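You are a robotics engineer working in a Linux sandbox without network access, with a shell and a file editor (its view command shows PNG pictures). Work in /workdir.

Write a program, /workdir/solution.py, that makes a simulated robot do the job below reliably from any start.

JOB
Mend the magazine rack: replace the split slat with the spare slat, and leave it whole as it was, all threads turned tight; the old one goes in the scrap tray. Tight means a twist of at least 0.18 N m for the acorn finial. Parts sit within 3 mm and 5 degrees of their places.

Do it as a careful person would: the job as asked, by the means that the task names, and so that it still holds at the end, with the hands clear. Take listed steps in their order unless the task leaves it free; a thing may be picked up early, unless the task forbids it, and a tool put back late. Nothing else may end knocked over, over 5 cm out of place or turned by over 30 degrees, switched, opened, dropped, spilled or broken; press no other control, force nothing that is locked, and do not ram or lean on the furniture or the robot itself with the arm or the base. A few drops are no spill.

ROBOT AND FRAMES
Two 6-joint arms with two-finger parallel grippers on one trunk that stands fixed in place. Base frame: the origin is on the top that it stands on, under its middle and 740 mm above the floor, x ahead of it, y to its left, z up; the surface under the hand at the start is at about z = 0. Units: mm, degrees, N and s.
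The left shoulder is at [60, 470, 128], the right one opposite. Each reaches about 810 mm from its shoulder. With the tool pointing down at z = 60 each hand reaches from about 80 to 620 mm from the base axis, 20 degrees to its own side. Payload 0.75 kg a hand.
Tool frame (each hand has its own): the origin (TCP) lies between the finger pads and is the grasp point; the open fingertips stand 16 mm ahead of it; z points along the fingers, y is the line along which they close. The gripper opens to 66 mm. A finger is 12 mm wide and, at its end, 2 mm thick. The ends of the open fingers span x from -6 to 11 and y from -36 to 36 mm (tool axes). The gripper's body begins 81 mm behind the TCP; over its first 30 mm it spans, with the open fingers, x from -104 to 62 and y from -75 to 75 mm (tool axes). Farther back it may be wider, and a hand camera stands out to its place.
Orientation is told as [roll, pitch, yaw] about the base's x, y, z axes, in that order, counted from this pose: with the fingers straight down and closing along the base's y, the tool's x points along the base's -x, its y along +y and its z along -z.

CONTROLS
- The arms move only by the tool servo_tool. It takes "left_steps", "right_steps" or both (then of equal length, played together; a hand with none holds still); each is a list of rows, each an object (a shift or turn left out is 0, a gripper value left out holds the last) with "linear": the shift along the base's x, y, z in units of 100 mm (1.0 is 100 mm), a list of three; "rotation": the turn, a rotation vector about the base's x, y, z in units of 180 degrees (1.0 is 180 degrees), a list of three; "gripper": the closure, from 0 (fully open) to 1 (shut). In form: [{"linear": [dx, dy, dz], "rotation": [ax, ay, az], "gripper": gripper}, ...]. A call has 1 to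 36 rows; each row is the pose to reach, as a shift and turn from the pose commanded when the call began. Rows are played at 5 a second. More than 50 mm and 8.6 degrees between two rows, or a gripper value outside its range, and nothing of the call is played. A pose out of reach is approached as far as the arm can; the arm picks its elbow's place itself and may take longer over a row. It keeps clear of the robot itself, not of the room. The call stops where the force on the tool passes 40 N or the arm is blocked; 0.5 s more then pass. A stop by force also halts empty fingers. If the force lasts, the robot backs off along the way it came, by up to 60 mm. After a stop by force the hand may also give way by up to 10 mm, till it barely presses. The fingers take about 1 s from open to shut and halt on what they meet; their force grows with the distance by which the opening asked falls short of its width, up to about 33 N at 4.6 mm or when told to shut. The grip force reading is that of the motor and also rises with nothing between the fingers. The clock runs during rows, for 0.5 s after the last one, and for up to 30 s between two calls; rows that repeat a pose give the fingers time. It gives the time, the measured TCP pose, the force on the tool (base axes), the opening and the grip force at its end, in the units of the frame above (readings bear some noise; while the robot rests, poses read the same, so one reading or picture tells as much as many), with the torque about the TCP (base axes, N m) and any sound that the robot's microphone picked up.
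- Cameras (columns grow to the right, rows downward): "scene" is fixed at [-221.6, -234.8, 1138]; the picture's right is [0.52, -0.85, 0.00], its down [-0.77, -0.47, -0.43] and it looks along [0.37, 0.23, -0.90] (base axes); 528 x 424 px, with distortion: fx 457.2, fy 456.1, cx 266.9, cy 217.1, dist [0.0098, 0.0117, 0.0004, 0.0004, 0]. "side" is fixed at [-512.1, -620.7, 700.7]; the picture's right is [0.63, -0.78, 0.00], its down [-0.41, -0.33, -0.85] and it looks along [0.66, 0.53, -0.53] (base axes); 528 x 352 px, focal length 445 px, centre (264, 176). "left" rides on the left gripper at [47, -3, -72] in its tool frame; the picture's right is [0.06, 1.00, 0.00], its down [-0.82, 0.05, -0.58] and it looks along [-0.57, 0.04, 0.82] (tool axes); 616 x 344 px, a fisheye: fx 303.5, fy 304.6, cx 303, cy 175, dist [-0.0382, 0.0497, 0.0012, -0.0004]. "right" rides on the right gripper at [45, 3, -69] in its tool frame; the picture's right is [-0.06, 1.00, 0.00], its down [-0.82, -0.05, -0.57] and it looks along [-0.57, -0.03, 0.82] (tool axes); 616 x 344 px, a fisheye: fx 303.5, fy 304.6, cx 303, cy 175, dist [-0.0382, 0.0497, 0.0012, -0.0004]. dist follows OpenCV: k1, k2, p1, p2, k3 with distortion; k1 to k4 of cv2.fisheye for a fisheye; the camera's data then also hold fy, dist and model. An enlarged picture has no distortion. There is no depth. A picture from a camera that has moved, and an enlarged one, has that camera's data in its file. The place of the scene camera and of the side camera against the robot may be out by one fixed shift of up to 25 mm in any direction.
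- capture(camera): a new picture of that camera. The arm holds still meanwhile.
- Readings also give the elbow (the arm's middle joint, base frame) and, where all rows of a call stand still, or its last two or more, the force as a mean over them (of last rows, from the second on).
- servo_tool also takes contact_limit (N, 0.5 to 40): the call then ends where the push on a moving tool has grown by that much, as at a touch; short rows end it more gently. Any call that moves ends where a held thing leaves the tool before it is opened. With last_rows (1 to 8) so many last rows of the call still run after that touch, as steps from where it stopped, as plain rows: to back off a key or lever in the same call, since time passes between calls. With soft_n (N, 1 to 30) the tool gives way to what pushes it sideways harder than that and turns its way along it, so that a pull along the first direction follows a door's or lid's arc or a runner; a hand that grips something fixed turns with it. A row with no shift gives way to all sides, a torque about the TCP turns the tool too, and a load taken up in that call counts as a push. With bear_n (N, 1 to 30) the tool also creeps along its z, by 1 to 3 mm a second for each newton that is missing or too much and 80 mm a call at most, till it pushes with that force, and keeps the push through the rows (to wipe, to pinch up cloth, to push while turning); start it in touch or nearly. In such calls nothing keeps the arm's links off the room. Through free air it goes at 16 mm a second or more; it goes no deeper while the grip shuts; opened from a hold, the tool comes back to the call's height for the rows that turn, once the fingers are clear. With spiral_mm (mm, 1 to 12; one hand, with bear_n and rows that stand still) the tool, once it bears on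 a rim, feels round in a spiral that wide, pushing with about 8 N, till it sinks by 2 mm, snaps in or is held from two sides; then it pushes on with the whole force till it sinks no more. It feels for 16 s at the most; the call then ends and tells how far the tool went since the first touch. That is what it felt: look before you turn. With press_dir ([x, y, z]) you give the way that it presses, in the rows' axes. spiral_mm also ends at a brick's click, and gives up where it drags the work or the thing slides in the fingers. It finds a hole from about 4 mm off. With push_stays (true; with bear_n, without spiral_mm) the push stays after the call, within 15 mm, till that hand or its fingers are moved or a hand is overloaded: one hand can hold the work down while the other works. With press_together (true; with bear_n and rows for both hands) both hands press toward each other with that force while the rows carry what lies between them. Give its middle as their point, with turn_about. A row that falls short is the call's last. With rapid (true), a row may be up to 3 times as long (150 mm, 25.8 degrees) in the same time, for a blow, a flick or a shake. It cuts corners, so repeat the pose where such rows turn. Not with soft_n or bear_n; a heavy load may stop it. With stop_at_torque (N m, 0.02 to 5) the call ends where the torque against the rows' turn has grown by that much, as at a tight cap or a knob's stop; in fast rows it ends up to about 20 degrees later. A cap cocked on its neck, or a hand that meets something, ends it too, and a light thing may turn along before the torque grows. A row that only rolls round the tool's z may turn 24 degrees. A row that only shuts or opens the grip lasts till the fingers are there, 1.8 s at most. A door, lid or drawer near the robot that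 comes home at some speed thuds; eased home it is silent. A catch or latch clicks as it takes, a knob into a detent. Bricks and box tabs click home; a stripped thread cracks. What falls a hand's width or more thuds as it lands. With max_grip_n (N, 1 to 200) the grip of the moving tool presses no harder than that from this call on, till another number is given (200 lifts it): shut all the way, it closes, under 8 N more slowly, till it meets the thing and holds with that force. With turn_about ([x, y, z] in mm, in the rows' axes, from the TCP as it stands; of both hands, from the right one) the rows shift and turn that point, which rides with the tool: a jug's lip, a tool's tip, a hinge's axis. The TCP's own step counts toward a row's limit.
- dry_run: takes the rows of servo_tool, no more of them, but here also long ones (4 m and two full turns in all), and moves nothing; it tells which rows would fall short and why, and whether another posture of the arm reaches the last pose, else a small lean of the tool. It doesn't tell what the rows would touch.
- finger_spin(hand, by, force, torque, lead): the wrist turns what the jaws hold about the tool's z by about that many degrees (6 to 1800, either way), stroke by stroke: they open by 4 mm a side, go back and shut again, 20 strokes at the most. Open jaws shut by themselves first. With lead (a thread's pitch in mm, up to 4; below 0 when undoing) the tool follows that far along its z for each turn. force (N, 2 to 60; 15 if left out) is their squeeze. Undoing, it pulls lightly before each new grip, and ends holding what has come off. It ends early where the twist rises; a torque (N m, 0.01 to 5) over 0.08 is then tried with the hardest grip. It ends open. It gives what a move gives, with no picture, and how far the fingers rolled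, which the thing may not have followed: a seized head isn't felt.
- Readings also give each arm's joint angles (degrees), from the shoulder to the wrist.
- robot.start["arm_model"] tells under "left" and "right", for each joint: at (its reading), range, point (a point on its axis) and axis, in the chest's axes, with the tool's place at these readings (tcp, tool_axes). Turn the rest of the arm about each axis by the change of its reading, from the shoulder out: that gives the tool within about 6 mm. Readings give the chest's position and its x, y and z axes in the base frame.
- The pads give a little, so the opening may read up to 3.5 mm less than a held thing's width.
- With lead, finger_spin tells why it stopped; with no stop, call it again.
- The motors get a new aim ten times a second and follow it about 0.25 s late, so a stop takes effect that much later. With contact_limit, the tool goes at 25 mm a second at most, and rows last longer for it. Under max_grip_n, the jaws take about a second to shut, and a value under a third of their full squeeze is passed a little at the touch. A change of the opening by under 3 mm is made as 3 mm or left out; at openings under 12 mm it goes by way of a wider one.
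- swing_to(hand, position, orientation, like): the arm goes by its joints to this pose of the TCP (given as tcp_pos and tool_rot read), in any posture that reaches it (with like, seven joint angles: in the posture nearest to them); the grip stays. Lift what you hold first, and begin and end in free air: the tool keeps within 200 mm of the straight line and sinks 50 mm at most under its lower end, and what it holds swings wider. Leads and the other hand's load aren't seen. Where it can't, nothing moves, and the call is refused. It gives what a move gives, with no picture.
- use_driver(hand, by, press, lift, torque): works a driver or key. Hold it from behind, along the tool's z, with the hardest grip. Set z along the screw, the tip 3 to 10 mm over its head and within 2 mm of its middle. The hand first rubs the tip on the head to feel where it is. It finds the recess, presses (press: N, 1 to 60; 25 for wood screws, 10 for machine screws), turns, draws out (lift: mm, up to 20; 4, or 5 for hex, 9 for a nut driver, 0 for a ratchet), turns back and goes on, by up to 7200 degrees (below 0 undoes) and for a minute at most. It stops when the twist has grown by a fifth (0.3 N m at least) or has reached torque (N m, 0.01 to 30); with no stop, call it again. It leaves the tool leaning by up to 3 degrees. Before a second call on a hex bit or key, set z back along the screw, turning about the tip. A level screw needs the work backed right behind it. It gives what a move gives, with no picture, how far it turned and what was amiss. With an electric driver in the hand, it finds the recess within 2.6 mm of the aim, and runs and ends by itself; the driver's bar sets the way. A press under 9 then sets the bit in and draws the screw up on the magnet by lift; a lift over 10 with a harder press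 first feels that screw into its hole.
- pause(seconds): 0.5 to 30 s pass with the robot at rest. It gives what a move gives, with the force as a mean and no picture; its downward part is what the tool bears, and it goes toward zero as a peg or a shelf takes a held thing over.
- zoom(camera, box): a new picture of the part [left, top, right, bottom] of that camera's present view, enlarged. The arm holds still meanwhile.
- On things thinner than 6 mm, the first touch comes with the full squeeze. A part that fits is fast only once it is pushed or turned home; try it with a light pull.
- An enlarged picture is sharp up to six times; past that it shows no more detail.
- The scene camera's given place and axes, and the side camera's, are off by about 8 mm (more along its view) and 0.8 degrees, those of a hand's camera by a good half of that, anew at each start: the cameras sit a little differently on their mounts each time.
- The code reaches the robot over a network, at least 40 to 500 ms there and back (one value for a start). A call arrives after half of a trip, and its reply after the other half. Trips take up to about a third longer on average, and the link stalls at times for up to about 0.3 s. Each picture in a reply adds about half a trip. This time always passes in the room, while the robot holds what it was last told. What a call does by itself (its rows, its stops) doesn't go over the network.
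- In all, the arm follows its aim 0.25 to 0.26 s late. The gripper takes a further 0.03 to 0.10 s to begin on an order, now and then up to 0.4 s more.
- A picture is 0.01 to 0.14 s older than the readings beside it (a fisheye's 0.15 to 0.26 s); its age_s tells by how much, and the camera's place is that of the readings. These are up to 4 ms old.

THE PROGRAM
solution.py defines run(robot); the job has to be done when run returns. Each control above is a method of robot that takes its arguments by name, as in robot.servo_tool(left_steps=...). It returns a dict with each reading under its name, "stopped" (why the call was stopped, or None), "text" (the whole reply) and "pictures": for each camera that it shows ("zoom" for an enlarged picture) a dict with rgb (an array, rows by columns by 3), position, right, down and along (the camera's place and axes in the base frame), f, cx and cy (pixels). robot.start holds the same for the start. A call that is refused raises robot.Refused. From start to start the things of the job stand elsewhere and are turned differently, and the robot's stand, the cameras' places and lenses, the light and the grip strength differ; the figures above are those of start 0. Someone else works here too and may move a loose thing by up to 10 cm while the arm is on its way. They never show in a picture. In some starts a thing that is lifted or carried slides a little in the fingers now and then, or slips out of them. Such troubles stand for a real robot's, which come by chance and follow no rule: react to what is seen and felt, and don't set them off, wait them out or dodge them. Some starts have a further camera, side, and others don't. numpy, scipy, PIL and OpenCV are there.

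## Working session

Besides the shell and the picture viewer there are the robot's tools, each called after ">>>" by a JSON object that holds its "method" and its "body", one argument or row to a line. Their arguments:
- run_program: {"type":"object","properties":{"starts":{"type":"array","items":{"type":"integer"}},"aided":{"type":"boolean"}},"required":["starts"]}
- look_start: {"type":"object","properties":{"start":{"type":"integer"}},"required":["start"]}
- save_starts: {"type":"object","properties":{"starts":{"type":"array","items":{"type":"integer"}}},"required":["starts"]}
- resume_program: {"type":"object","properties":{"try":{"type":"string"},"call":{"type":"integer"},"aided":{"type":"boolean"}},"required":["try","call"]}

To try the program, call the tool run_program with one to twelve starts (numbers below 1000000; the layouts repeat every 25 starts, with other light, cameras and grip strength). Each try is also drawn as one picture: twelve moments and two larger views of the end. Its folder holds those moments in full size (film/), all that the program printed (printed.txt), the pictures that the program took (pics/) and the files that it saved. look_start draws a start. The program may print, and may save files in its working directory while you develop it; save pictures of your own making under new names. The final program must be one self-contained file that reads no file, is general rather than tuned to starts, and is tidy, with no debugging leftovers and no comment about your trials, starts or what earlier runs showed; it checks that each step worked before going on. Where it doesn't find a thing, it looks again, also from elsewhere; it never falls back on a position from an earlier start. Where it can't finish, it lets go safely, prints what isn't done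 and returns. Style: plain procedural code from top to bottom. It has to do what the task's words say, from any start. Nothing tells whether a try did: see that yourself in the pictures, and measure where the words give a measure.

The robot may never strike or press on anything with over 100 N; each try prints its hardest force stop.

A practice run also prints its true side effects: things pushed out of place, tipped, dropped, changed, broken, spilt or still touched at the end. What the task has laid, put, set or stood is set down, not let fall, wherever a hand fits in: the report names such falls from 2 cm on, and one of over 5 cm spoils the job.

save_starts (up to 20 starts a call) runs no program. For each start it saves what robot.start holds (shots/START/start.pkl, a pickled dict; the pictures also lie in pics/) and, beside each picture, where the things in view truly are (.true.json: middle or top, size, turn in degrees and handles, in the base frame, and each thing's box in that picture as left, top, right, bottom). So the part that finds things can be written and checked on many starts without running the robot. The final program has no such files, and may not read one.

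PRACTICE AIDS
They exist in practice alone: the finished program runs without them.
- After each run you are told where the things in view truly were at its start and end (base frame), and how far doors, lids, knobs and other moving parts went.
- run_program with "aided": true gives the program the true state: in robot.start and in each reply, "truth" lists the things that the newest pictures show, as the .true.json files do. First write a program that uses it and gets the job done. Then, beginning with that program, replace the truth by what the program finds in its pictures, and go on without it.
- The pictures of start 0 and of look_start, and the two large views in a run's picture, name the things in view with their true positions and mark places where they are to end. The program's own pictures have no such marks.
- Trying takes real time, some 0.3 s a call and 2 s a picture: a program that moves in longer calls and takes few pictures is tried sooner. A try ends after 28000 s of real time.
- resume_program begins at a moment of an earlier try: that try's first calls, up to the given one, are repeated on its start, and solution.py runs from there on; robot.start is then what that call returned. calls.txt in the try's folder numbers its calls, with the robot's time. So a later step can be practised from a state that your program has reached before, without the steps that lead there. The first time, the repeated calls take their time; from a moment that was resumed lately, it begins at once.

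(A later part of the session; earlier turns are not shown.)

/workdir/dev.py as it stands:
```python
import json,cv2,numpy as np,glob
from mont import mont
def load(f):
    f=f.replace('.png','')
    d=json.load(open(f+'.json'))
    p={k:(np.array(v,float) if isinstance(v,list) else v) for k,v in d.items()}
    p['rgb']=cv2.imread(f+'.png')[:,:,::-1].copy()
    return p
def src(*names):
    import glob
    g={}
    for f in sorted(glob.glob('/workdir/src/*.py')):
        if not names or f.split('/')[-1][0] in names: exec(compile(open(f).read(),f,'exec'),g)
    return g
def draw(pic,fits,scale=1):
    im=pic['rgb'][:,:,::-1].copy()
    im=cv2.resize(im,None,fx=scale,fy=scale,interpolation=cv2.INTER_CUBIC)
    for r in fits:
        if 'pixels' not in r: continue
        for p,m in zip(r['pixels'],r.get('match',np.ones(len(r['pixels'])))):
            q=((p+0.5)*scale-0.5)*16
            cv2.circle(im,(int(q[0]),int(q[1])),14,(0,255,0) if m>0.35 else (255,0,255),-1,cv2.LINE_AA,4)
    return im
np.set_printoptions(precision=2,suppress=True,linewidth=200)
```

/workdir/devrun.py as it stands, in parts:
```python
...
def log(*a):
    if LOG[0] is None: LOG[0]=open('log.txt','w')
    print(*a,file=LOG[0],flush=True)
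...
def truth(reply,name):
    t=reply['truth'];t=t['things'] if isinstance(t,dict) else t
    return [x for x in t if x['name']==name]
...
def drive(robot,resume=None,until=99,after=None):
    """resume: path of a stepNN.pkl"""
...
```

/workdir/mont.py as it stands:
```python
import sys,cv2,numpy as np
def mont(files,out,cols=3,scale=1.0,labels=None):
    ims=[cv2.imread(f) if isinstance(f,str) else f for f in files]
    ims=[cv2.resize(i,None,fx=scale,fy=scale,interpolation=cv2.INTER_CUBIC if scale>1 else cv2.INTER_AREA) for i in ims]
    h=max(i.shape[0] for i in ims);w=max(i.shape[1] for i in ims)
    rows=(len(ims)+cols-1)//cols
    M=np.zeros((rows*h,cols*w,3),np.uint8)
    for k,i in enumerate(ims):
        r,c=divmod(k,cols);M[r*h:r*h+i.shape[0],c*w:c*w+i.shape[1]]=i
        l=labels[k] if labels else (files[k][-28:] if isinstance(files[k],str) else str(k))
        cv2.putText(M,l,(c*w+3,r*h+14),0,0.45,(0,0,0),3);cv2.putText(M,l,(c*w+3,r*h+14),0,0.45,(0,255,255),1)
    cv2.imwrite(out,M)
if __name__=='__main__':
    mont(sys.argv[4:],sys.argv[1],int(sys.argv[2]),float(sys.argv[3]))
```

```bash
cd /workdir && cat src/h_skills.py
```

```text
# ---------------------------------------------------------------- looking with the hands

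# Places (as for the left hand), yaws and leans from which a hand's camera overlooks the bench.
LOOKOUTS = [((330, 330, 320), -150, 0), ((360, 170, 330), -195, 0), ((190, 400, 320), -20, 15), ((230, 190, 330), 50, 10),
            ((330, 200, 330), -45, 10)]


def other_hand(hand):
    return HANDS[hand == "left"]


def look(world, camera, *names, points=None):
    """Takes a picture and fits the named things to it. Tells for each of them whether it is there."""
    picture = snap(world, camera, points)
    return [sight(world, picture, name, least=LEAST_SHARE[kind(name)]) > 0 for name in names]


def rest(world, hand):
    tool = tool_pose((250, SIDE[hand] * 400, 340), -40 * SIDE[hand])
    if np.linalg.norm(located(world, hand)[:3, 3] - tool[:3, 3]) > 30:
        travel(world, hand, tool, within=15)


def lookouts(world, name):
    """The cameras to search with, and the hands' poses for it; first those near the last place of name."""
    fixed = [(camera, None) for camera in world["lens"] if camera not in HANDS]
    views = [(hand, tool_pose((x, SIDE[hand] * y, z), SIDE[hand] * yaw, lean))
             for (x, y, z), yaw, lean in LOOKOUTS for hand in HANDS]
    if name in world["frames"]:
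        last = at_height(located(world, name), 340)[:3, 3]
        near = [(hand, tool_pose(last - 70 * turn(Z * yaw) @ X, yaw)) for hand in HANDS for yaw in range(0, 360, 90)]
        near = sorted((view for view in near if leeway(world, *view) > 5), key=lambda view: -leeway(world, *view))
        views = near[:3] + sorted(views, key=lambda view: -SIDE[view[0]] * last[1])
    return fixed + views if name in ("rack", "leaflet") else views + fixed


def find(world, name):
    """Searches the bench for name, from one place after another."""
    for camera, tool in lookouts(world, name):
        if tool is not None:
            rest(world, other_hand(camera))
            if not held_by(world, camera):
                set_grip(world, camera, FULL_OPENING)
            travel(world, camera, tool, within=15)
        picture = snap(world, camera)
        for landmark in ("rack", "leaflet"):
            if landmark != name and landmark in world["shapes"]:
                sight(world, picture, landmark, least=0.45)
        if spot(world, picture, name):
            return
    raise RuntimeError(f"the {name} was not found")


def see_loose(world, hand, name):
    """Looks at a thing on the bench, which someone may have moved. Tells whether it is in the picture."""
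    picture = snap(world, hand)
    return still_there(world, picture, name) or spot(world, picture, name)


def jostled(world, amount=1.0):
    loosen(world, "rack", ON_BENCH * amount * (1.5, 1.5, 0, 0, 0, 0.5))


def note_fitted(world, name, fitted):
    """A fitted part counts as a piece of the rack."""
    if fitted:
        lose_track(world, name)
    world["fitted"] = world["fitted"] | {name} if fitted else world["fitted"] - {name}
    world["shapes"]["rack"] = rack_solids(world["fitted"])


def see_rack(world, hand):
    """Looks at the rack, which may have been nudged."""
    for amount in (0, 4, 12):
        jostled(world, amount)
        if all(look(world, hand, "rack")):
            return
    raise RuntimeError("the rack is not where it was")


def see_held(world, hand, name):
    """Looks how the part lies in the fingers now."""
    for amount in (1, 4):
        loosen(world, name, amount * np.array([0, 1.5, 1.5, 2, 0, 0]))
        if all(look(world, hand, name)):
            return


def calibrate(world, hand):
    """Learns the errors of an arm and its camera from views of its own fingers and of the rack."""
    side, seen = SIDE[hand], 0
    regain_command(world, hand)
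    sight_fingers(world, snap(world, hand), hand)
    for (x, y, z), yaw, lean in (((170, 300, 340), 110, 15), ((210, 200, 330), 130, 5), ((110, 170, 320), 90, 15),
                                 ((130, 260, 330), 80, 0)):
        view = located(world, "rack") @ tool_pose((x, side * y, z), -side * yaw, lean)
        travel(world, hand, within_reach(world, hand, view), within=10)
        picture = snap(world, hand)
        sight_fingers(world, picture, hand)
        seen += sight(world, picture, "rack") > 0
    if seen < 2:
        raise RuntimeError(f"the {hand} camera does not make out the rack")


def blemishes(world, picture):
    """For each slat, how red the reddest spot on its inner face is and how dark its darkest streak."""
    ys, zs = np.arange(-100, 101, 1.5), np.arange(-6, 6.1, 1.0)
    rack = relation(world, "picture", "rack")[0]
    smooth = cv2.GaussianBlur(shades(picture), (0, 0), 1.5)
    covers = placed(world["shapes"]["rack"], rack) + [
        part for hand in HANDS for part in placed(shape_of(world, hand)[:6], relation(world, "picture", hand)[0])]
    result = np.zeros((6, 2))
    for level in range(6):
        points = carry(rack @ slat_seat(level), [(6, y, z) for y in ys for z in zs])
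        pixels = project(picture, points)
        shown = inside(picture, pixels) & (cast(covers, unit(points))[0] > np.linalg.norm(points, axis=1) - 1)
        if shown.sum() > 200:
            values = sample(smooth, pixels[shown])
            values -= np.median(values, 0)
            result[level] = np.sort(values[:, 1])[-12], -np.sort(values[:, 0])[40]
    return result


def split_level(world):
    """Which slat is the split one, counted from the lowest."""
    face = [(6, y, z) for y in (-110, 110) for z in (SLAT_FLOOR, POST_TOP)]
    for hand, y, yaw in (("right", -80, 160), ("left", 80, -160), ("right", -20, 175)):
        rest(world, other_hand(hand))
        travel(world, hand, within_reach(world, hand, located(world, "rack") @ tool_pose((140, y, 300), yaw)), within=8)
        see_rack(world, hand)
        marks = blemishes(world, snap(world, hand, carry(located(world, "rack"), face)))
        log('MARKS', marks.T)
        scores = marks @ (1, 0.2)
        if np.diff(np.sort(scores))[-1] > 0.15:
            return int(scores.argmax())
    raise RuntimeError("no slat looks split")


# ---------------------------------------------------------------- taking and letting go

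def close_on(world, hand, name):
    """Shuts the fingers. If they hold the part, it lies squarely between them and moves with them."""
    set_grip(world, hand, 0)
    if not holds(world, hand, name):
        return False
    if kind(name) == "finial":
        yaw = heading(inverse(located(world, name)) @ located(world, hand) @ inverse(grip_on(name, hand)))
        world["frames"][name] = world["frames"][name] @ spin(Z * yaw)
    hang(world, name, hand)
    frame = world["frames"][name]
    frame = spin(np.degrees(np.cross(frame[:3, 0], Y * np.sign(frame[1, 0])))) @ frame
    frame[1, 3] = 0
    force_onto(world, name, frame, np.array([0, 1, 1, 1, 0, 0]), (0.2, 0.5, 0.5, 0.3, 0.4, 0.2))
    return True


def open_for(world, hand, name):
    set_grip(world, hand, WIDTH[kind(name)] + GRIP_SPARE)


def relax(world, hand):
    """Takes the strain out of the arm, so that it does not spring when the fingers open."""
    move(world, hand, located(world, hand), free=False)


def let_go(world, hand, name):
    """Opens the fingers and draws them up, clear of the part."""
    open_for(world, hand, name)
    reach(world, hand, raised(located(world, hand), 55), step=15, within=6)


def tool_for(world, name, frame):
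    """The pose of the holding hand that brings its part to frame."""
    return frame @ inverse(world["frames"][name])


def come_down_on(world, hand, name, grip):
    """Lowers the open fingers around a part on the bench, as long as it stays where it was."""
    planned = located(world, name)
    travel(world, hand, raised(planned @ grip, 90), within=5)
    for height in (35, 0, None):
        if not see_loose(world, hand, name):
            return False
        if kind(name) == "finial":
            world["frames"][name][:3, :3] = planned[:3, :3]
        moved = offset(planned, located(world, name))
        if np.linalg.norm(moved[:3]) > (4 if height is None else 15) or abs(moved[5]) > 8:
            return False
        planned = located(world, name)
        if height is not None:
            reach(world, hand, raised(planned @ grip, height), step=12, within=2)
        loosen(world, name, ON_BENCH * (1, 2, 0, 0, 0, 0.5 * (kind(name) in BARS)))
    return True


def take_from_bench(world, name, hands):
    """Grips a part that stands on the bench and lifts it. Gives the one of the hands that holds it."""
    for _ in range(5):
        if name not in world["shapes"]:
            find(world, name)
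        hand, frame, along = choose_grip(world, name, hands)
        if np.linalg.norm((located(world, other_hand(hand)) - located(world, name))[:2, 3]) < 330:
            rest(world, other_hand(hand))
        stand(world, name, frame, 6, 3)
        open_for(world, hand, name)
        if come_down_on(world, hand, name, grip_on(name, hand, along)) and close_on(world, hand, name):
            reach(world, hand, raised(located(world, hand), 40), step=8, within=6)
            see_held(world, hand, name)
            return hand
        let_go(world, hand, name)
    raise RuntimeError(f"the {name} could not be picked up")


def set_down(world, hand, name, frame):
    """Carries the part to frame, lowers it until it rests, and lets go."""
    travel(world, hand, tool_for(world, name, raised(frame, 70)), within=5)
    see_held(world, hand, name)
    reach(world, hand, tool_for(world, name, raised(frame, 14)), step=12, within=3)
    move(world, hand, tool_for(world, name, raised(frame, -3.5)), step=3, free=False)
    relax(world, hand)
    place = located(world, name)
    define(world, name, upright(*place[:2, 3], frame[2, 3], heading(place)), (2, 3, 0.3, 0.1, 0.1, kind(name) in BARS))
    let_go(world, hand, name)


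def park(world, hand, name, keep_free=()):
    set_down(world, hand, name, parking_place(world, hand, name, keep_free))
    if not see_loose(world, hand, name):
        find(world, name)


# ---------------------------------------------------------------- sliding the rack

MOST_LEAD = np.array([26, 26, 0, 0, 0, 6])


def drag(world, hand, goal, within):
    """Draws the held rack to the goal in short steps. The arm gives, so its aim is led by what it trails."""
    first, grip = located(world, "rack"), relation(world, "rack", hand)[0]
    count, lead, held = strides(first, goal, 20, 3), np.zeros(6), grip
    for k in range(1, count + 12):
        aim = between(first, goal, min(k / count, 1)) @ shift(DEPTH)
        if move(world, hand, nudged(aim, lead) @ shift(-DEPTH) @ grip, step=8, swing=2, free=False):
            raise RuntimeError("the rack does not slide")
        rail = located(world, hand) @ inverse(held) @ shift(DEPTH, 0, RAIL_TOP)
        stand(world, "rack", upright(*rail[:3, 3], heading(rail)) @ shift(-DEPTH), 3, 1.5)
        if k >= count:
            see_rack(world, hand)
            held = relation(world, "rack", hand)[0]
        miss = offset(located(world, "rack") @ shift(DEPTH), aim) * ON_BENCH
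        log('drag', k, count, 'miss', miss[[0, 1, 5]], 'lead', lead[[0, 1, 5]])
        size = np.linalg.norm(miss * (1, 1, 0, 0, 0, 3))
        if k >= count and size < within:
            return
        lead = np.clip(lead + miss * (0.6 + 1.5 / max(size, 1.5)), -MOST_LEAD, MOST_LEAD)


def slide_rack(world, hand, stops, within):
    """Holds the rack by its fixed rail and slides it over the bench through the stops."""
    grip = rack_grip(hand)
    rest(world, other_hand(hand))
    set_grip(world, hand, FULL_OPENING)
    travel(world, hand, raised(located(world, "rack") @ grip, 45), within=3)
    see_rack(world, hand)
    reach(world, hand, located(world, "rack") @ grip, step=12, within=2)
    see_rack(world, hand)
    if "home" not in world["frames"]:
        define(world, "home", np.eye(4), np.zeros(6), "rack")
        hang(world, "home", None)
    set_grip(world, hand, 0)
    if not holds(world, hand, "rail"):
        raise RuntimeError("the rack could not be gripped")
    jostled(world)
    see_rack(world, hand)
    drag(world, hand, stops[0], 12)
    drag(world, hand, stops[1], within)
    relax(world, hand)
    let_go(world, hand, "rail")
    jostled(world)
    see_rack(world, hand)
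    log('SLID', offset(stops[1], located(world, "rack")))


# ---------------------------------------------------------------- the rail and the slats

def mounted(world, name, seat, doubts):
    define(world, name, seat, doubts, "rack")
    world["shapes"][name] = SHAPES[kind(name)]
    note_fitted(world, name, False)


def take_bar(world, hand, name):
    """Draws the rail or the uppermost slat straight up and out of the rack. Tells whether it was there."""
    grip = raised(world["frames"][name], 2.5) @ grip_on(name, hand)
    rest(world, other_hand(hand))
    open_for(world, hand, name)
    travel(world, hand, located(world, "rack") @ raised(grip, 40), within=3)
    see_rack(world, hand)
    reach(world, hand, located(world, "rack") @ grip, step=12, within=1.5)
    see_rack(world, hand)
    if not close_on(world, hand, name):
        return False
    stopped = move(world, hand, raised(located(world, hand), STUD_TOP + 35 - grip[2, 3]), step=6, free=False)
    if stopped:
        raise RuntimeError(f"the {name} does not come out: {stopped}")
    jostled(world)
    see_rack(world, hand)
    return True


def stand_by(world, hand):
    """Brings this hand to where it watches the other one's work on the rack."""
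    set_grip(world, hand, FULL_OPENING)
    travel(world, hand, located(world, "rack") @ viewpoint(hand), within=8)


def watch(world, hand, name, rim, doubts):
    """Sees, from the other hand and then from the holding one, how the part stands to the rack."""
    viewer, bar = other_hand(hand), kind(name) in BARS
    y = SIDE[viewer] * 120 if bar else world["seats"][name][1, 3]
    heights = (rim - 20, relation(world, "rack", name)[0][2, 3] + (25 if bar else 45))
    near = carry(located(world, "rack"), [(x, y + dy, z) for x in (-20, 20) for dy in (-30, 30) for z in heights])
    jostled(world, 0.7)
    for amount in (1, 4, 10):
        loosen(world, name, np.minimum(amount * np.array(doubts), (2, 25, 12, 10, 3, 2)))
        look(world, viewer, "rack", name)
        if look(world, viewer, "rack", name, points=near)[1]:
            break
    look(world, hand, "rack", name)
    if bar:
        look(world, hand, "rack", name, points=near)


def misfit(world, name, seat):
    """How far the ends of the held part lie from where they are in its seat, in the rack's axes."""
    ends = np.array([-Y, Y]) * SLAT_END * (kind(name) in BARS)
    return carry(relation(world, "rack", name)[0], ends) - carry(seat, ends)


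def rock_down(world, hand, name, drop):
    """Lowers the part while the wrist sways a little, so that it slips in wherever it meets a rim."""
    tool, rack = located(world, hand), located(world, "rack")
    wrist = carry(tool, -Z * HAND_LENGTH)
    count = 6 * int(np.ceil(drop / 4.2))
    stops = []
    for k in range(1, count + 1):
        sway = 0.6 * np.sin(k * np.pi / 3) * rack[:3, 0]
        if kind(name) == "finial":
            sway = 0.6 * sway + 0.35 * np.sin(k * np.pi / 6) * rack[:3, 1]
        stops.append(raised(spin(sway, wrist) @ tool, -drop * k / count))
    move(world, hand, *stops, free=False)


def enter(world, hand, name, seat, rim, depth):
    """Brings the part over its seat and feeds it in, past the height rim where it would catch."""
    rise = rim + STANDS_AT[kind(name)] - seat[2, 3]

    def aim(height):
        return tool_for(world, name, located(world, "rack") @ raised(seat, rise + height))

    stand_by(world, other_hand(hand))
    travel(world, hand, aim(STUD_TOP + 18 - rim), within=3)
    watch(world, hand, name, rim, (0.1, 5, 2.5, 3, 0.5, 0.2))
    for _ in range(6):
        for _ in range(4):
            height = relation(world, "rack", name)[0][2, 3] - seat[2, 3] - rise
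            reach(world, hand, aim(max(height, 6)), aim(6), step=8, within=0.7, tries=4)
            watch(world, hand, name, rim, (0.05, 0.7, 0.7, 0.7, 0.2, 0.1))
            miss = misfit(world, name, seat)
            log('HOVER', miss.ravel() - [0, 0, rise] * 2, doubt_of(world, 'rack', name))
            if np.abs(miss[:, :2]).max() < 1.1 and np.ptp(miss[:, 2]) < 3:
                break
        rock_down(world, hand, name, miss[:, 2].mean() - rise + depth)
        watch(world, hand, name, rim, (0.2, 1, 3, 2.5, 0.5, 0.3))
        miss = misfit(world, name, seat)
        log('DOWN', miss.ravel() - [0, 0, rise] * 2)
        if miss[:, 2].max() < rise - 2.8:
            return
        reach(world, hand, raised(located(world, hand), 20), step=5, within=4)
        watch(world, hand, name, rim, (0.2, 1.5, 2.5, 2.5, 0.5, 0.3))
    raise RuntimeError(f"the {name} does not go into its place")


def fit_bar(world, hand, name):
    """Feeds a slat into its grooves, or the rail onto its studs, and lowers it home."""
    seat = world["seats"][name]
    enter(world, hand, name, seat, POST_TOP if kind(name) == "slat" else STUD_TOP, 12)
    for _ in range(3):
        move(world, hand, tool_for(world, name, located(world, "rack") @ raised(seat, -2.5)), step=4, free=False)
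        loosen(world, name, (0.2, 1, 2, 1.5, 0.5, 0.3))
        jostled(world)
        for camera in (other_hand(hand), hand):
            look(world, camera, "rack", name)
        miss = misfit(world, name, seat)
        log('HOME', miss.ravel())
        if miss[:, 2].mean() < 2:
            break
    else:
        raise RuntimeError(f"the {name} does not go home")
    relax(world, hand)
    note_fitted(world, name, True)
    let_go(world, hand, name)
    jostled(world)
    see_rack(world, hand)


# ---------------------------------------------------------------- the finials

STROKE, TIGHT_TWIST = 150.0, 0.35
STROKE_RISE = PITCH * STROKE / 180


def finial_gap(world, hand, name, expected):
    """Centres the open fingers on the finial that stands on its stud. Gives how high it stands over the rail."""
    roll(world, hand, -wrist_angle(world, hand))
    mounted(world, name, raised(world["seats"][name], np.clip(expected, 0, LOOSE_GAP)), (0.3, 0.3, 1.6, 1, 1, 0))
    jostled(world)
    see_rack(world, hand)
    for points in (None, carry(located(world, name), [(-35, 0, -25), (35, 0, 55)])):
        look(world, other_hand(hand), "rack", name, points=points)
    gap = world["frames"][name][2, 3] - RAIL_TOP
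    place = carry(located(world, "rack") @ world["seats"][name], Z * (gap + GRIP_HEIGHT["finial"]))
    reach(world, hand, tool_pose(place, heading(located(world, hand) @ FINGERS_DOWN_4)), step=10, within=1.5)
    log('GAP', expected, gap)
    return gap


def regrip(world, hand, name, angle):
    roll(world, hand, angle - wrist_angle(world, hand))
    set_grip(world, hand, 0)
    return holds(world, hand, name)


def unscrew(world, hand, name):
    """Turns the finial off its stud, stroke by stroke, and lifts it. Tells whether it was there."""
    stand_by(world, other_hand(hand))
    open_for(world, hand, name)
    travel(world, hand, located(world, name) @ tool_pose(Z * 70, -90 * SIDE[hand]), within=3)
    see_rack(world, hand)
    reach(world, hand, located(world, name) @ tool_pose(Z * GRIP_HEIGHT["finial"], -90 * SIDE[hand]), step=10, within=1.5)
    gap = world["frames"][name][2, 3] - RAIL_TOP
    for _ in range(7):
        for _ in range(3):
            if not regrip(world, hand, name, -STROKE):
                return False
            roll(world, hand, 2 * STROKE)
            open_for(world, hand, name)
        before, gap = gap, finial_gap(world, hand, name, gap + 3 * STROKE_RISE)
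        if before > LOOSE_GAP - 2 and gap < before + 2 * STROKE_RISE and close_on(world, hand, name):
            reach(world, hand, raised(located(world, hand), 30), step=4, within=5)
            jostled(world)
            see_rack(world, hand)
            see_held(world, hand, name)
            return True
    raise RuntimeError(f"the {name} does not come undone")


def tighten(world, hand):
    """Turns on in small steps while the twist grows. Tells whether the finial has come tight."""
    twists = []
    while len(twists) < 14 and max(twists, default=0) < TIGHT_TWIST:
        roll(world, hand, -3, step=1)
        twists.append(-np.dot(world["reading"][hand + "_wrist_torque"], located(world, hand)[:3, 2]))
    log('TWISTS', np.array(twists))
    return twists[-1] >= TIGHT_TWIST or np.median(twists[-7:]) > 0.25


def screw_on(world, hand, name):
    """Sets the finial on its stud and turns it down, stroke by stroke, until it is tight."""
    enter(world, hand, name, world["seats"][name] @ spin(-Z * 90), STUD_TOP, 7)
    relax(world, hand)
    gap = LOOSE_GAP
    mounted(world, name, raised(world["seats"][name], gap), np.ones(6))
    for stroke in range(16):
        begun = wrist_angle(world, hand)
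        stopped = roll(world, hand, -STROKE - begun, step=12, stop_at_torque=0.12)
        gap -= PITCH * (begun - wrist_angle(world, hand)) / 360
        log('STROKE', stroke, wrist_angle(world, hand), world["reading"][hand + "_wrist_torque"], stopped)
        open_for(world, hand, name)
        if stopped or stroke % 3 == 0:
            gap = finial_gap(world, hand, name, gap)
        if stopped and gap < 1.5:
            tight = regrip(world, hand, name, 30) and tighten(world, hand)
            open_for(world, hand, name)
            if tight:
                note_fitted(world, name, True)
                let_go(world, hand, name)
                return
        if not regrip(world, hand, name, STROKE):
            lose_track(world, name)
            raise Slipped(f"the {name} is not on its stud")
    raise RuntimeError(f"the {name} does not come tight")
```

```bash
cd /workdir && cat lint.py ed.py tr.py && ls runs | tail -20 && grep -n "STEP\|GAP\|STOPPED\|SOUND" runs/025_start2/log.txt | head -40 && cat runs/025_start2/printed.txt
```

```text
import ast,sys,glob,builtins,symtable
srcs=open(sys.argv[1]).read() if len(sys.argv)>1 else ''.join(open(f).read() for f in sorted(glob.glob('src/*.py')))
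top=symtable.symtable(srcs,'x','exec')
defined={s.get_name() for s in top.get_symbols() if s.is_assigned() or s.is_imported() or s.is_namespace()}
used=set()
def walk(t):
    for s in t.get_symbols():
        if s.is_referenced() and (s.is_global() or t is top): used.add(s.get_name())
        if t is not top and t.get_type()=='function' and s.is_local() and not s.is_referenced() and s.get_name() not in('_',) and not s.get_name().startswith('.'):
            if not any(s.get_name() in [x.get_name() for x in c.get_symbols() if x.is_free()] for c in t.get_children()): print('unused local',t.get_name(),s.get_name())
    for c in t.get_children(): walk(c)
walk(top)
print('undefined',used-defined-set(dir(builtins))); print('unused',defined-used)
print('long lines',[i+1 for i,l in enumerate(srcs.split('\n')) if len(l)>130])
def sub(f,a,b,c=1):
    f='/workdir/src/'+f if '/' not in f else f
    s=open(f).read(); assert a in s,(f,a); open(f,'w').write(s.replace(a,b,c))
def cut(f,a,b,new):
    f='/workdir/src/'+f if '/' not in f else f
    s=open(f).read(); i=s.index(a); j=s.index(b,i) if b else len(s); open(f,'w').write(s[:i]+new+s[j:])
import json,sys
run,name=sys.argv[1:3]; last=None
for l in open(run+'/truth.jsonl'):
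    c,n,t=json.loads(l)
    now=[x[1:] for x in t if x[0]==name]
    if now and now!=last: print(c,n,now); last=now
021_start5
021_start8
021_start9
022_start21
023_start17
023_start21
023_start4
023_start8
024_start17
024_start21
024_start4
024_start8
025_start0
025_start1
025_start2
025_start3
025_start4
025_start5
025_start6
025_start7
1:=== STEP 1 survey () call 0 clock 0.0
63:=== STEP 2 bring_rack_into_reach () call 37 clock 64.6
95:=== STEP 3 handle ('right finial',) call 59 clock 100.5
111:GAP 2.5 2.2507430963767376
119:GAP 4.750743096376738 5.149914527016023
127:GAP 7.649914527016023 5.906691421168404
141:=== STEP 4 handle ('left finial',) call 135 clock 238.5
157:GAP 2.5 2.3111386515201104
the left finial was not found: trying again
the left finial was not found: trying again
the left finial was not found: trying again
the left finial was not found: trying again
the left finial was not found: trying again
FAILED step 4 call 367 RuntimeError('the left finial could not be brought to its place')
```

```bash
cd /workdir && sed -n 141,185p runs/025_start2/log.txt | cut -c1-230; ls runs/025_start2 | head -30; sed -n 150,185p runs/025_start2/calls.txt | cut -c1-220
```

```text
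=== STEP 4 handle ('left finial',) call 135 clock 238.5
mv 244 r [ 257.4 -216.8  250.1] err [-1.5 -0.2  2.1] [ 0.4 -0.2  0.1] dq [ 0.  -0.5  0.1  0.2 -0.  -0.1] F [6.5, 7.0, 4.5] o 66.0  
mv 248 l [192.7 133.4 282. ] err [-0.5  1.3  2.7] [-0.6 -0.3  0.5] dq [-0.1 -0.6  0.3  0.  -0.2  0.3] F [4.3, -11.0, 5.1] o 50.0  
mv 249 l [192.7 133.4 282. ] err [ 0.   1.2 -1.6] [0.7 0.  0.2] dq [ 0.1  0.2  0.1 -0.2  0.4  0.2] F [-3.7, 7.9, -6.1] o 50.0  
  see 061 left camera f303 rack share 0.53 n 206 step [ 3.67  1.69 -0.66  0.04 -0.14 -0.01] sur 3.5 sd [0.34 0.27 0.32 0.07 0.1  0.08] 
mv 251 l [194.8 133.9 237. ] err [-1.5  0.5  2.6] [-0.3 -0.2 -0. ] dq [ 0.2 -0.4 -0.  -0.   0.1  0.2] F [3.4, -9.9, 4.1] o 50.0  
mv 252 l [194.8 133.9 237. ] err [ 0.7 -0.1 -2.9] [ 0.2  0.4 -0.1] dq [-0.2  0.3  0.2  0.3 -0.1 -0.4] F [-1.1, 1.8, 1.0] o 50.0  
mv 253 l [194.8 133.9 237. ] err [0.7 2.6 2.2] [-0.2 -0.1  0.4] dq [-0.2 -0.5  0.2 -0.   0.1  0.1] F [0.7, -1.1, -5.1] o 50.0  
mv 254 l [194.8 133.9 237. ] err [ 0.5 -0.7  0.2] [ 0.  -0.1  0.2] dq [ 0.   0.2 -0.2 -0.1  0.1  0.2] F [-4.1, 7.7, -2.9] o 50.0  
  see 062 left camera f303 rack share 0.29 n 89 step [-3.4  -1.43  0.78 -0.14 -0.03 -0.48] sur 2.5 sd [0.31 0.52 0.41 0.13 0.1  0.12] REJECTED
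  see 063 left camera f303 rack share 0.58 n 180 step [-1.11 -8.8   0.46 -0.03  0.05  0.77] sur 1.6 sd [0.27 0.29 0.36 0.09 0.09 0.09] 
  see 064 right camera f303 rack share 0.58 n 291 step [-2.27 -0.85 -1.03 -0.08  0.09 -0.17] sur 2.3 sd [0.25 0.33 0.25 0.07 0.09 0.07] 
  see 065 right camera f303 left finial share 0.31 n 12 step [-0.04  0.   -0.29 -0.03 -0.03  0.  ] sur 0.2 sd [0.45 0.47 0.77 1.   0.95 0.09] 
  see 066 right camera f1899 rack share 0.51 n 84 step [-0.42 -0.47 -0.89 -0.13 -0.06  0.14] sur 2.3 sd [0.32 0.43 0.18 0.06 0.09 0.06] 
  see 067 right camera f1899 left finial share 0.55 n 52 step [-0.12  0.11 -0.19 -0.24  0.15  0.  ] sur 0.5 sd [0.15 0.49 0.1  0.8  0.37 0.08] 
mv 288 l [191.2 125.2 239.3] err [ 0.5  0.6 -0.3] [0.5 0.3 0. ] dq [-0.1  0.3 -0.3  0.1  0.5 -0.1] F [-2.6, 8.5, -4.8] o 49.8  
GAP 2.5 2.3111386515201104
mv 294 l [196.8 117.5 294. ] err [-0.2  0.3 -0.8] [0.3 0.1 0. ] dq [ 0.   0.2 -0.  -0.   0.2  0. ] F [-2.8, 8.6, -6.7] o 50.7  
mv 299 r [ 250. -400.  340.] err [-3.8 -1.1  2.8] [ 0.2 -0.8  0.2] dq [ 0.1 -1.   0.1 -0.1 -0.  -0.1] F [1.2, 0.6, -5.2] o 66.0  
mv 307 l [191.2 195.3 340. ] err [-0.3  3.   1.8] [-0.2 -0.3  0.2] dq [-0.1 -0.6  0.3 -0.2  0.   0. ] F [2.9, -6.4, 3.5] o 65.7  
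  see 068 left camera f303 rack share 0.50 n 199 step [-0.52 -0.92  0.03 -0.04  0.07  0.32] sur 2.5 sd [0.34 0.39 0.42 0.08 0.1  0.09] 
  see 069 left camera f303 leaflet share 0.00 n 0 step [0. 0. 0. 0. 0. 0.] sur 0.0 sd [1.14 1.19 0.83 0.14 0.15 0.26] REJECTED
  see 070 left camera f303 left finial share 0.05 n 1 step [ 2.86 -2.88  0.   -0.   -0.   -0.01] sur 0.3 sd [3.36 4.05 0.57 0.15 0.16 0.28] REJECTED
   place left finial [220. 176.] 0.0 0.0 0.4797348115593195
mv 314 l [261.2 125.3 340. ] err [-0.6 -0.1 -0.3] [0.1 0.1 0.4] dq [ 0.1  0.1 -0.1 -0.   0.1  0.4] F [-6.7, 10.1, -9.6] o 65.7  
  see 071 left camera f303 rack share 0.55 n 202 step [ 1.13  1.05 -0.12  0.16 -0.01  0.3 ] sur 2.3 sd [0.36 0.36 0.34 0.11 0.11 0.08] 
  see 072 left camera f303 leaflet share 0.85 n 7 step [-0.08  0.   -0.01  0.    0.   -0.02] sur 0.1 sd [0.75 1.18 0.82 0.16 0.16 0.24] REJECTED
mv 318 l [330. 330. 320.] err [-0.8  1.   1.9] [-0.  -0.7  0.2] dq [ 0.1 -0.5  0.2 -0.3 -0.3  0.2] F [7.8, -4.7, 6.6] o 65.7  
  see 073 left camera f303 rack share 0.40 n 60 step [-0.09  0.15 -0.13  0.03  0.02  0.01] sur 0.3 sd [0.55 0.57 0.72 0.13 0.13 0.13] REJECTED
  see 074 left camera f303 leaflet share 0.00 n 0 step [0. 0. 0. 0. 0. 0.] sur 0.0 sd [1.99 1.52 1.81 0.2  0.19 0.27] REJECTED
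  see 075 left camera f303 left finial share 0.06 n 1 step [-1.37 -1.57  0.01 -0.    0.    0.  ] sur 0.2 sd [3.69 4.48 0.81 0.2  0.19 0.29] REJECTED
   place left finial [232. 184.] 0.0 0.0 0.482030238956213
mv 323 l [360. 170. 330.] err [ 0.7  0.2 -0.7] [-0.1  0.3  0. ] dq [-0.2  0.2 -0.1  0.3  0.1 -0.1] F [-9.7, 9.6, -8.9] o 65.7  
  see 076 left camera f303 rack share 0.46 n 162 step [ 0.32  0.62 -0.26  0.06 -0.03  0.15] sur 1.3 sd [0.32 0.42 0.53 0.12 0.1  0.08] 
  see 077 left camera f303 leaflet share 0.00 n 0 step [0. 0. 0. 0. 0. 0.] sur 0.0 sd [1.09 1.2  0.97 0.17 0.16 0.26] REJECTED
mv 332 l [190. 400. 320.] err [-4.   3.4  3.3] [-0.4 -0.9  0.2] dq [-0.  -1.3 -0.  -0.2  0.3 -0. ] F [2.8, -2.2, 4.3] o 65.7  
  see 078 left camera f303 rack share 0.60 n 128 step [ 1.24 -2.11  1.69 -0.2  -0.07  0.17] sur 2.4 sd [0.38 0.66 0.84 0.13 0.14 0.1 ] 
  see 079 left camera f303 leaflet share 0.00 n 0 step [0. 0. 0. 0. 0. 0.] sur 0.0 sd [1.16 1.27 1.39 0.17 0.18 0.26] REJECTED
  see 080 left camera f303 left finial share 0.04 n 0 step [-4.41  3.17 -0.01 -0.    0.    0.01] sur 0.4 sd [3.24 6.4  0.74 0.17 0.18 0.28] REJECTED
   place left finial [216. 180.] 0.0 0.0 0.3497614848893136
  see 081 left camera f303 left finial share 0.08 n 3 step [ 8.63  6.22  0.11  0.01 -0.01 -0.02] sur 0.9 sd [4.18 2.65 1.22 0.17 0.18 0.27] REJECTED
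   place left finial [524. 396.] 0.0 0.0 0.31805308111943303
mv 338 l [230. 190. 330.] err [-0.   1.4 -0.1] [ 0.  -0.2  0.3] dq [-0.  -0.3  0.4 -0.1 -0.1  0.1] F [-4.1, 8.9, -7.7] o 65.7  
  see 082 left camera f303 rack share 0.71 n 52 step [ 0.19 -0.45 -0.01 -0.04 -0.01 -0.  ] sur 0.5 sd [0.73 0.59 0.68 0.14 0.17 0.14] 
  see 083 left camera f303 leaflet share 0.00 n 0 step [0. 0. 0. 0. 0. 0.] sur 0.0 sd [1.48 1.24 1.39 0.18 0.2  0.28] REJECTED
calls.txt
fail.pkl
film
film.png
fit001.jpg
fit002.jpg
fit003.jpg
fit004.jpg
fit005.jpg
fit006.jpg
fit007.jpg
fit008.jpg
fit009.jpg
fit010.jpg
fit011.jpg
fit012.jpg
fit013.jpg
fit014.jpg
fit015.jpg
fit016.jpg
fit017.jpg
fit018.jpg
fit019.jpg
fit020.jpg
fit021.jpg
fit022.jpg
fit023.jpg
fit024.jpg
fit025.jpg
fit026.jpg
150 266.2 s servo_tool
151 267.6 s servo_tool
152 271.2 s servo_tool
153 272.6 s servo_tool
154 276.3 s servo_tool
155 277.7 s servo_tool
156 281.3 s servo_tool
157 282.7 s servo_tool
158 284.9 s servo_tool
159 285.0 s capture
160 285.4 s capture
161 285.9 s capture
162 286.3 s zoom
163 287.6 s servo_tool
164 289.8 s servo_tool
165 291.2 s servo_tool
166 292.8 s servo_tool
167 294.4 s servo_tool
168 298.6 s servo_tool
169 300.3 s servo_tool
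170 306.9 s servo_tool
171 307.0 s capture
172 308.3 s servo_tool
173 313.8 s servo_tool
174 313.9 s capture
175 315.1 s servo_tool
176 318.2 s servo_tool
177 318.3 s capture
178 319.5 s servo_tool
179 322.7 s servo_tool
180 322.8 s capture
181 324.1 s servo_tool
182 331.9 s servo_tool
183 332.1 s capture
184 333.4 s servo_tool
185 337.5 s servo_tool
```

```bash
cd /workdir && python3 tr.py runs/025_start2 "wr frame" | head -30; python3 - <<'E'
import json
for l in open('/workdir/runs/025_start2/truth.jsonl'):
    c,n,t=json.loads(l)
    if 135<=c<=172: print(c,n,[(x[0],x[1],x[2],x[3]) for x in t if 'finial' in x[0] or 'frame' in x[0]])
E
python3 mont.py v/m.png 2 1 runs/025_start2/fit061.jpg runs/025_start2/fit063.jpg runs/025_start2/fit064.jpg runs/025_start2/fit067.jpg
```

```text
135 59 [('acorn finial', [198.0, 132.0, 231.0], -89.0, 0), ('acorn finial', [301.0, -347.0, 19.0], 107.0, 0)]
136 60 [('acorn finial', [198.0, 132.0, 231.0], -89.0, 0), ('acorn finial', [301.0, -347.0, 19.0], 107.0, 0)]
137 60 [('acorn finial', [198.0, 132.0, 231.0], -89.0, 0), ('acorn finial', [301.0, -347.0, 19.0], 107.0, 0)]
138 60 [('acorn finial', [198.0, 132.0, 231.0], -89.0, 0), ('acorn finial', [301.0, -347.0, 19.0], 107.0, 0)]
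139 60 [('acorn finial', [198.0, 132.0, 231.0], -89.0, 0), ('acorn finial', [301.0, -347.0, 19.0], 107.0, 0)]
140 60 [('acorn finial', [198.0, 132.0, 231.0], -89.0, 0), ('acorn finial', [301.0, -347.0, 19.0], 107.0, 0)]
141 60 [('acorn finial', [198.0, 132.0, 231.0], -89.0, 0), ('acorn finial', [301.0, -347.0, 19.0], 107.0, 0)]
142 61 [('acorn finial', [198.0, 132.0, 231.0], -89.0, 0), ('acorn finial', [301.0, -347.0, 19.0], 107.0, 0)]
143 61 [('acorn finial', [198.0, 132.0, 231.0], -89.0, 0), ('acorn finial', [301.0, -347.0, 19.0], 107.0, 0)]
144 61 [('acorn finial', [198.0, 132.0, 231.0], -89.0, 0), ('acorn finial', [301.0, -347.0, 19.0], 107.0, 0)]
145 61 [('acorn finial', [198.0, 132.0, 231.0], -89.0, 0), ('acorn finial', [301.0, -347.0, 19.0], 107.0, 0)]
146 61 [('acorn finial', [198.0, 132.0, 231.0], -89.0, 0), ('acorn finial', [301.0, -347.0, 19.0], 107.0, 0)]
147 61 [('acorn finial', [194.0, 128.0, 231.0], -89.0, 0), ('acorn finial', [301.0, -347.0, 19.0], 107.0, 0)]
148 61 [('acorn finial', [194.0, 126.0, 232.0], -150.0, 0), ('acorn finial', [301.0, -347.0, 19.0], 107.0, 0)]
149 61 [('acorn finial', [194.0, 126.0, 232.0], -150.0, 0), ('acorn finial', [301.0, -347.0, 19.0], 107.0, 0)]
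150 61 [('acorn finial', [194.0, 126.0, 232.0], -150.0, 0), ('acorn finial', [301.0, -347.0, 19.0], 107.0, 0)]
151 61 [('acorn finial', [193.0, 125.0, 232.0], -151.0, 0), ('acorn finial', [301.0, -347.0, 19.0], 107.0, 0)]
152 61 [('acorn finial', [193.0, 124.0, 233.0], 148.0, 0), ('acorn finial', [301.0, -347.0, 19.0], 107.0, 0)]
153 61 [('acorn finial', [193.0, 124.0, 233.0], 148.0, 0), ('acorn finial', [301.0, -347.0, 19.0], 107.0, 0)]
154 61 [('acorn finial', [193.0, 124.0, 233.0], 148.0, 0), ('acorn finial', [301.0, -347.0, 19.0], 107.0, 0)]
155 61 [('acorn finial', [193.0, 124.0, 233.0], 148.0, 0), ('acorn finial', [301.0, -347.0, 19.0], 107.0, 0)]
156 61 [('acorn finial', [194.0, 123.0, 233.0], 87.0, 0), ('acorn finial', [301.0, -347.0, 19.0], 107.0, 0)]
157 61 [('acorn finial', [194.0, 123.0, 233.0], 87.0, 0), ('acorn finial', [301.0, -347.0, 19.0], 107.0, 0)]
158 61 [('acorn finial', [194.0, 123.0, 233.0], 87.0, 0), ('acorn finial', [301.0, -347.0, 19.0], 107.0, 0)]
159 61 [('acorn finial', [194.0, 123.0, 233.0], 87.0, 0), ('acorn finial', [301.0, -347.0, 19.0], 107.0, 0)]
160 62 [('acorn finial', [194.0, 123.0, 233.0], 87.0, 0), ('acorn finial', [301.0, -347.0, 19.0], 107.0, 0)]
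161 63 [('acorn finial', [194.0, 123.0, 233.0], 87.0, 0), ('acorn finial', [301.0, -347.0, 19.0], 107.0, 0)]
162 65 [('acorn finial', [194.0, 123.0, 233.0], 87.0, 0), ('acorn finial', [301.0, -347.0, 19.0], 107.0, 0)]
163 67 [('acorn finial', [194.0, 123.0, 233.0], 87.0, 0), ('acorn finial', [301.0, -347.0, 19.0], 107.0, 0)]
164 67 [('acorn finial', [194.0, 123.0, 233.0], 87.0, 0), ('acorn finial', [301.0, -347.0, 19.0], 107.0, 0)]
165 67 [('acorn finial', [192.0, 121.0, 233.0], 87.0, 0), ('acorn finial', [301.0, -347.0, 19.0], 107.0, 0)]
166 67 [('acorn finial', [192.0, 121.0, 233.0], 87.0, 0), ('acorn finial', [301.0, -347.0, 19.0], 107.0, 0)]
167 67 [('acorn finial', [192.0, 121.0, 233.0], 87.0, 0), ('acorn finial', [301.0, -347.0, 19.0], 107.0, 0)]
168 67 [('acorn finial', [192.0, 121.0, 233.0], 87.0, 0), ('acorn finial', [301.0, -347.0, 19.0], 107.0, 0)]
169 67 [('acorn finial', [192.0, 121.0, 233.0], 87.0, 0), ('acorn finial', [301.0, -347.0, 19.0], 107.0, 0)]
170 67 [('acorn finial', [192.0, 121.0, 233.0], 87.0, 0), ('acorn finial', [301.0, -347.0, 19.0], 107.0, 0)]
171 67 [('acorn finial', [192.0, 121.0, 233.0], 87.0, 0), ('acorn finial', [301.0, -347.0, 19.0], 107.0, 0)]
172 70 [('acorn finial', [192.0, 121.0, 233.0], 87.0, 0), ('acorn finial', [301.0, -347.0, 19.0], 107.0, 0)]
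```

View /workdir/v/m.png

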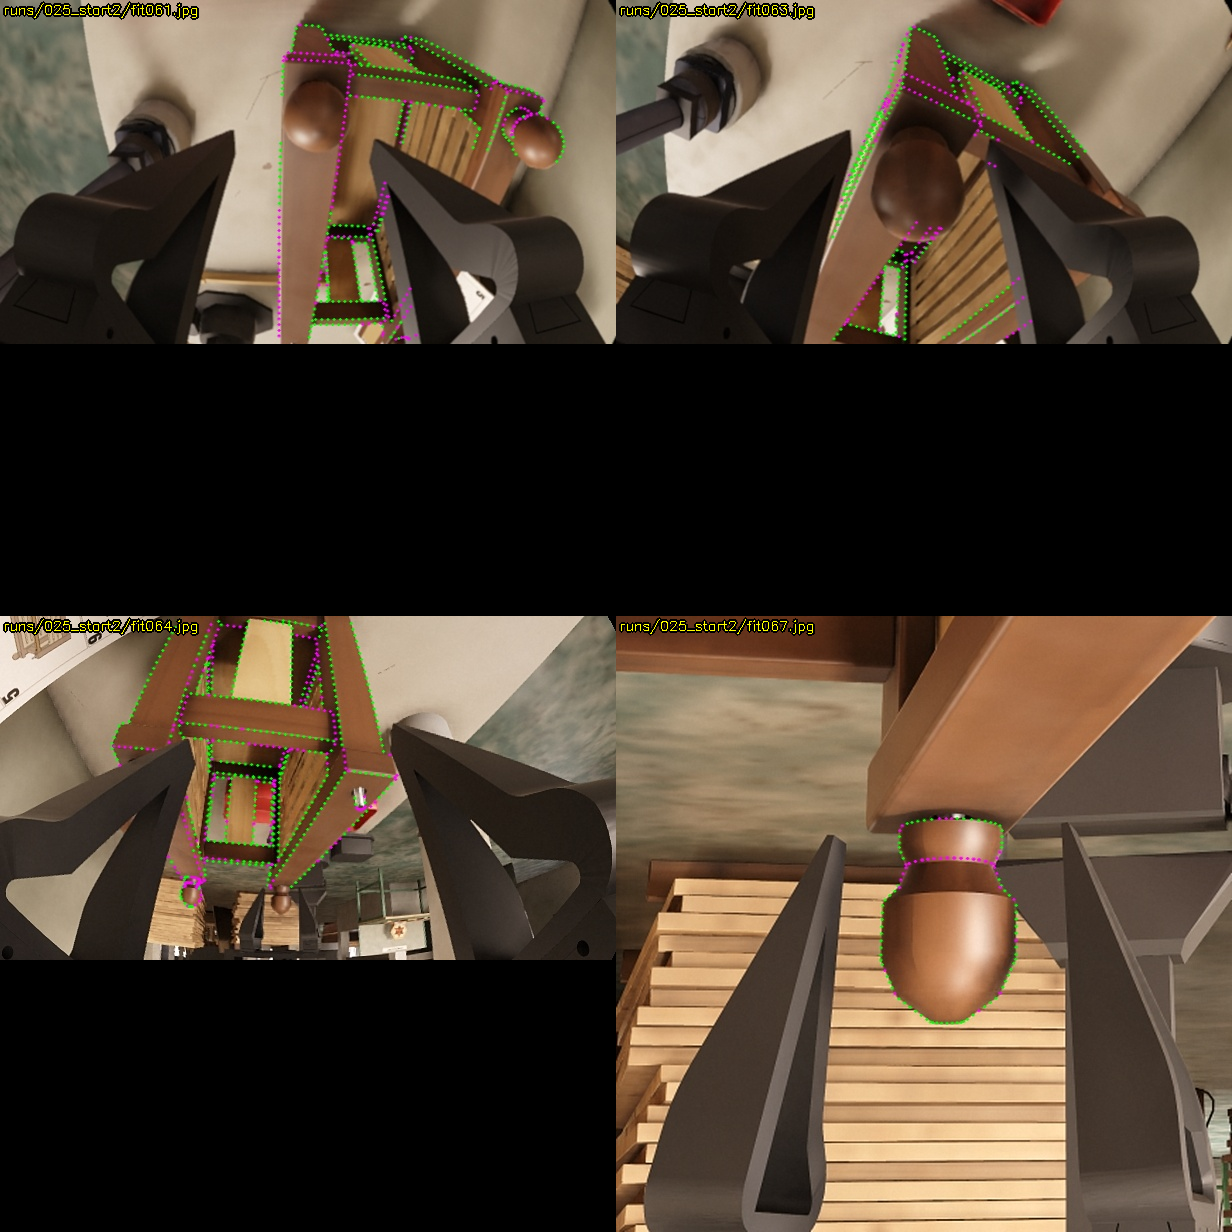

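```bash
cd /workdir && cat > solution.py <<'E'
import sys; sys.path.insert(0,'/workdir')
import devrun, numpy as np
G=devrun.G
def regrip(world, hand, name, angle):
    seat=lambda: G['carry'](G['inverse'](G['located'](world,hand))@G['located'](world,'rack')@world['seats'][name],[0,0,27])
    a=seat(); p=G['located'](world,hand)[:3,3]
    G['roll'](world, hand, angle - G['wrist_angle'](world, hand))
    b=seat(); q=G['located'](world,hand)[:3,3]
    G['look'](world,hand,'rack')
    G['set_grip'](world, hand, 0)
    c=seat()
    devrun.log('REGRIP',a,b,c,p,q,G['located'](world,hand)[:3,3],world['reading'][hand+'_opening'],world['reading'][hand+'_tool_rot'])
    return G['holds'](world, hand, name)
G['regrip']=regrip
def run(robot): devrun.drive(robot,resume='/workdir/runs/025_start2/step03.pkl',until=4)
E
```

```text
(no output)
```

>>> {"method": "resume_program", "body": {
  "try": "025_start2",
  "call": 135,
  "aided": true
}}

```text
start 2: the program ran to its end; ended at 691 s after 225 calls; force stops 0; side effects: wr frame was pushed out of place; picture: runs/026_start2/film.png
truly, at the start (base frame, mm): ash slat middle [78.0, -50.0, 56.0], turned -90.0 degrees; ash slat middle [78.0, -50.0, 81.0], turned -90.0 degrees; spare slat middle [140.0, -295.0, 12.0], turned 5.0 degrees; ash slat middle [78.0, -50.0, 131.0], turned -90.0 degrees; ash slat middle [78.0, -50.0, 156.0], turned -90.0 degrees; ash slat middle [78.0, -50.0, 181.0], turned -90.0 degrees; top rail middle [78.0, -50.0, 204.0], turned -90.0 degrees; acorn finial middle [78.0, 86.0, 231.0], turned -90.0 degrees; acorn finial middle [78.0, -186.0, 231.0], turned -90.0 degrees; split slat middle [78.0, -50.0, 106.0], turned -90.0 degrees; scrap top [130.0, 260.0, 4.0], turned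 -90.0 degrees; leaflet middle [469.0, -336.0, 133.0], turned -91.0 degrees; magazine rack middle [141.0, -50.0, 125.0], turned -90.0 degrees; carpenter pencil middle [539.0, 457.0, 4.0], turned -84.0 degrees; scrap tray middle [130.0, 260.0, 18.0], turned -90.0 degrees
truly, at the end (base frame, mm): ash slat middle [197.0, -13.0, 56.0], turned -89.0 degrees; ash slat middle [197.0, -13.0, 81.0], turned -89.0 degrees; spare slat middle [140.0, -295.0, 12.0], turned 5.0 degrees; ash slat middle [197.0, -12.0, 131.0], turned -89.0 degrees; ash slat middle [197.0, -12.0, 156.0], turned -89.0 degrees; ash slat middle [197.0, -13.0, 181.0], turned -89.0 degrees; top rail middle [197.0, -12.0, 204.0], turned -89.0 degrees; acorn finial middle [194.0, 123.0, 233.0], turned 147.0 degrees; acorn finial middle [301.0, -347.0, 19.0], turned 107.0 degrees; split slat middle [197.0, -13.0, 106.0], turned -89.0 degrees; scrap top [130.0, 260.0, 4.0], turned -90.0 degrees; magazine rack middle [260.0, -11.0, 125.0], turned -89.0 degrees; leaflet middle [469.0, -336.0, 133.0], turned -91.0 degrees; scrap tray middle [130.0, 260.0, 18.0], turned -90.0 degrees; carpenter pencil middle [539.0, 457.0, 4.0], turned -84.0 degrees
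the left finial was not found: trying again
the left finial was not found: trying again
the left finial was not found: trying again
the left finial was not found: trying again
the left finial was not found: trying again
FAILED step 4 call 360 RuntimeError('the left finial could not be brought to its place')
```

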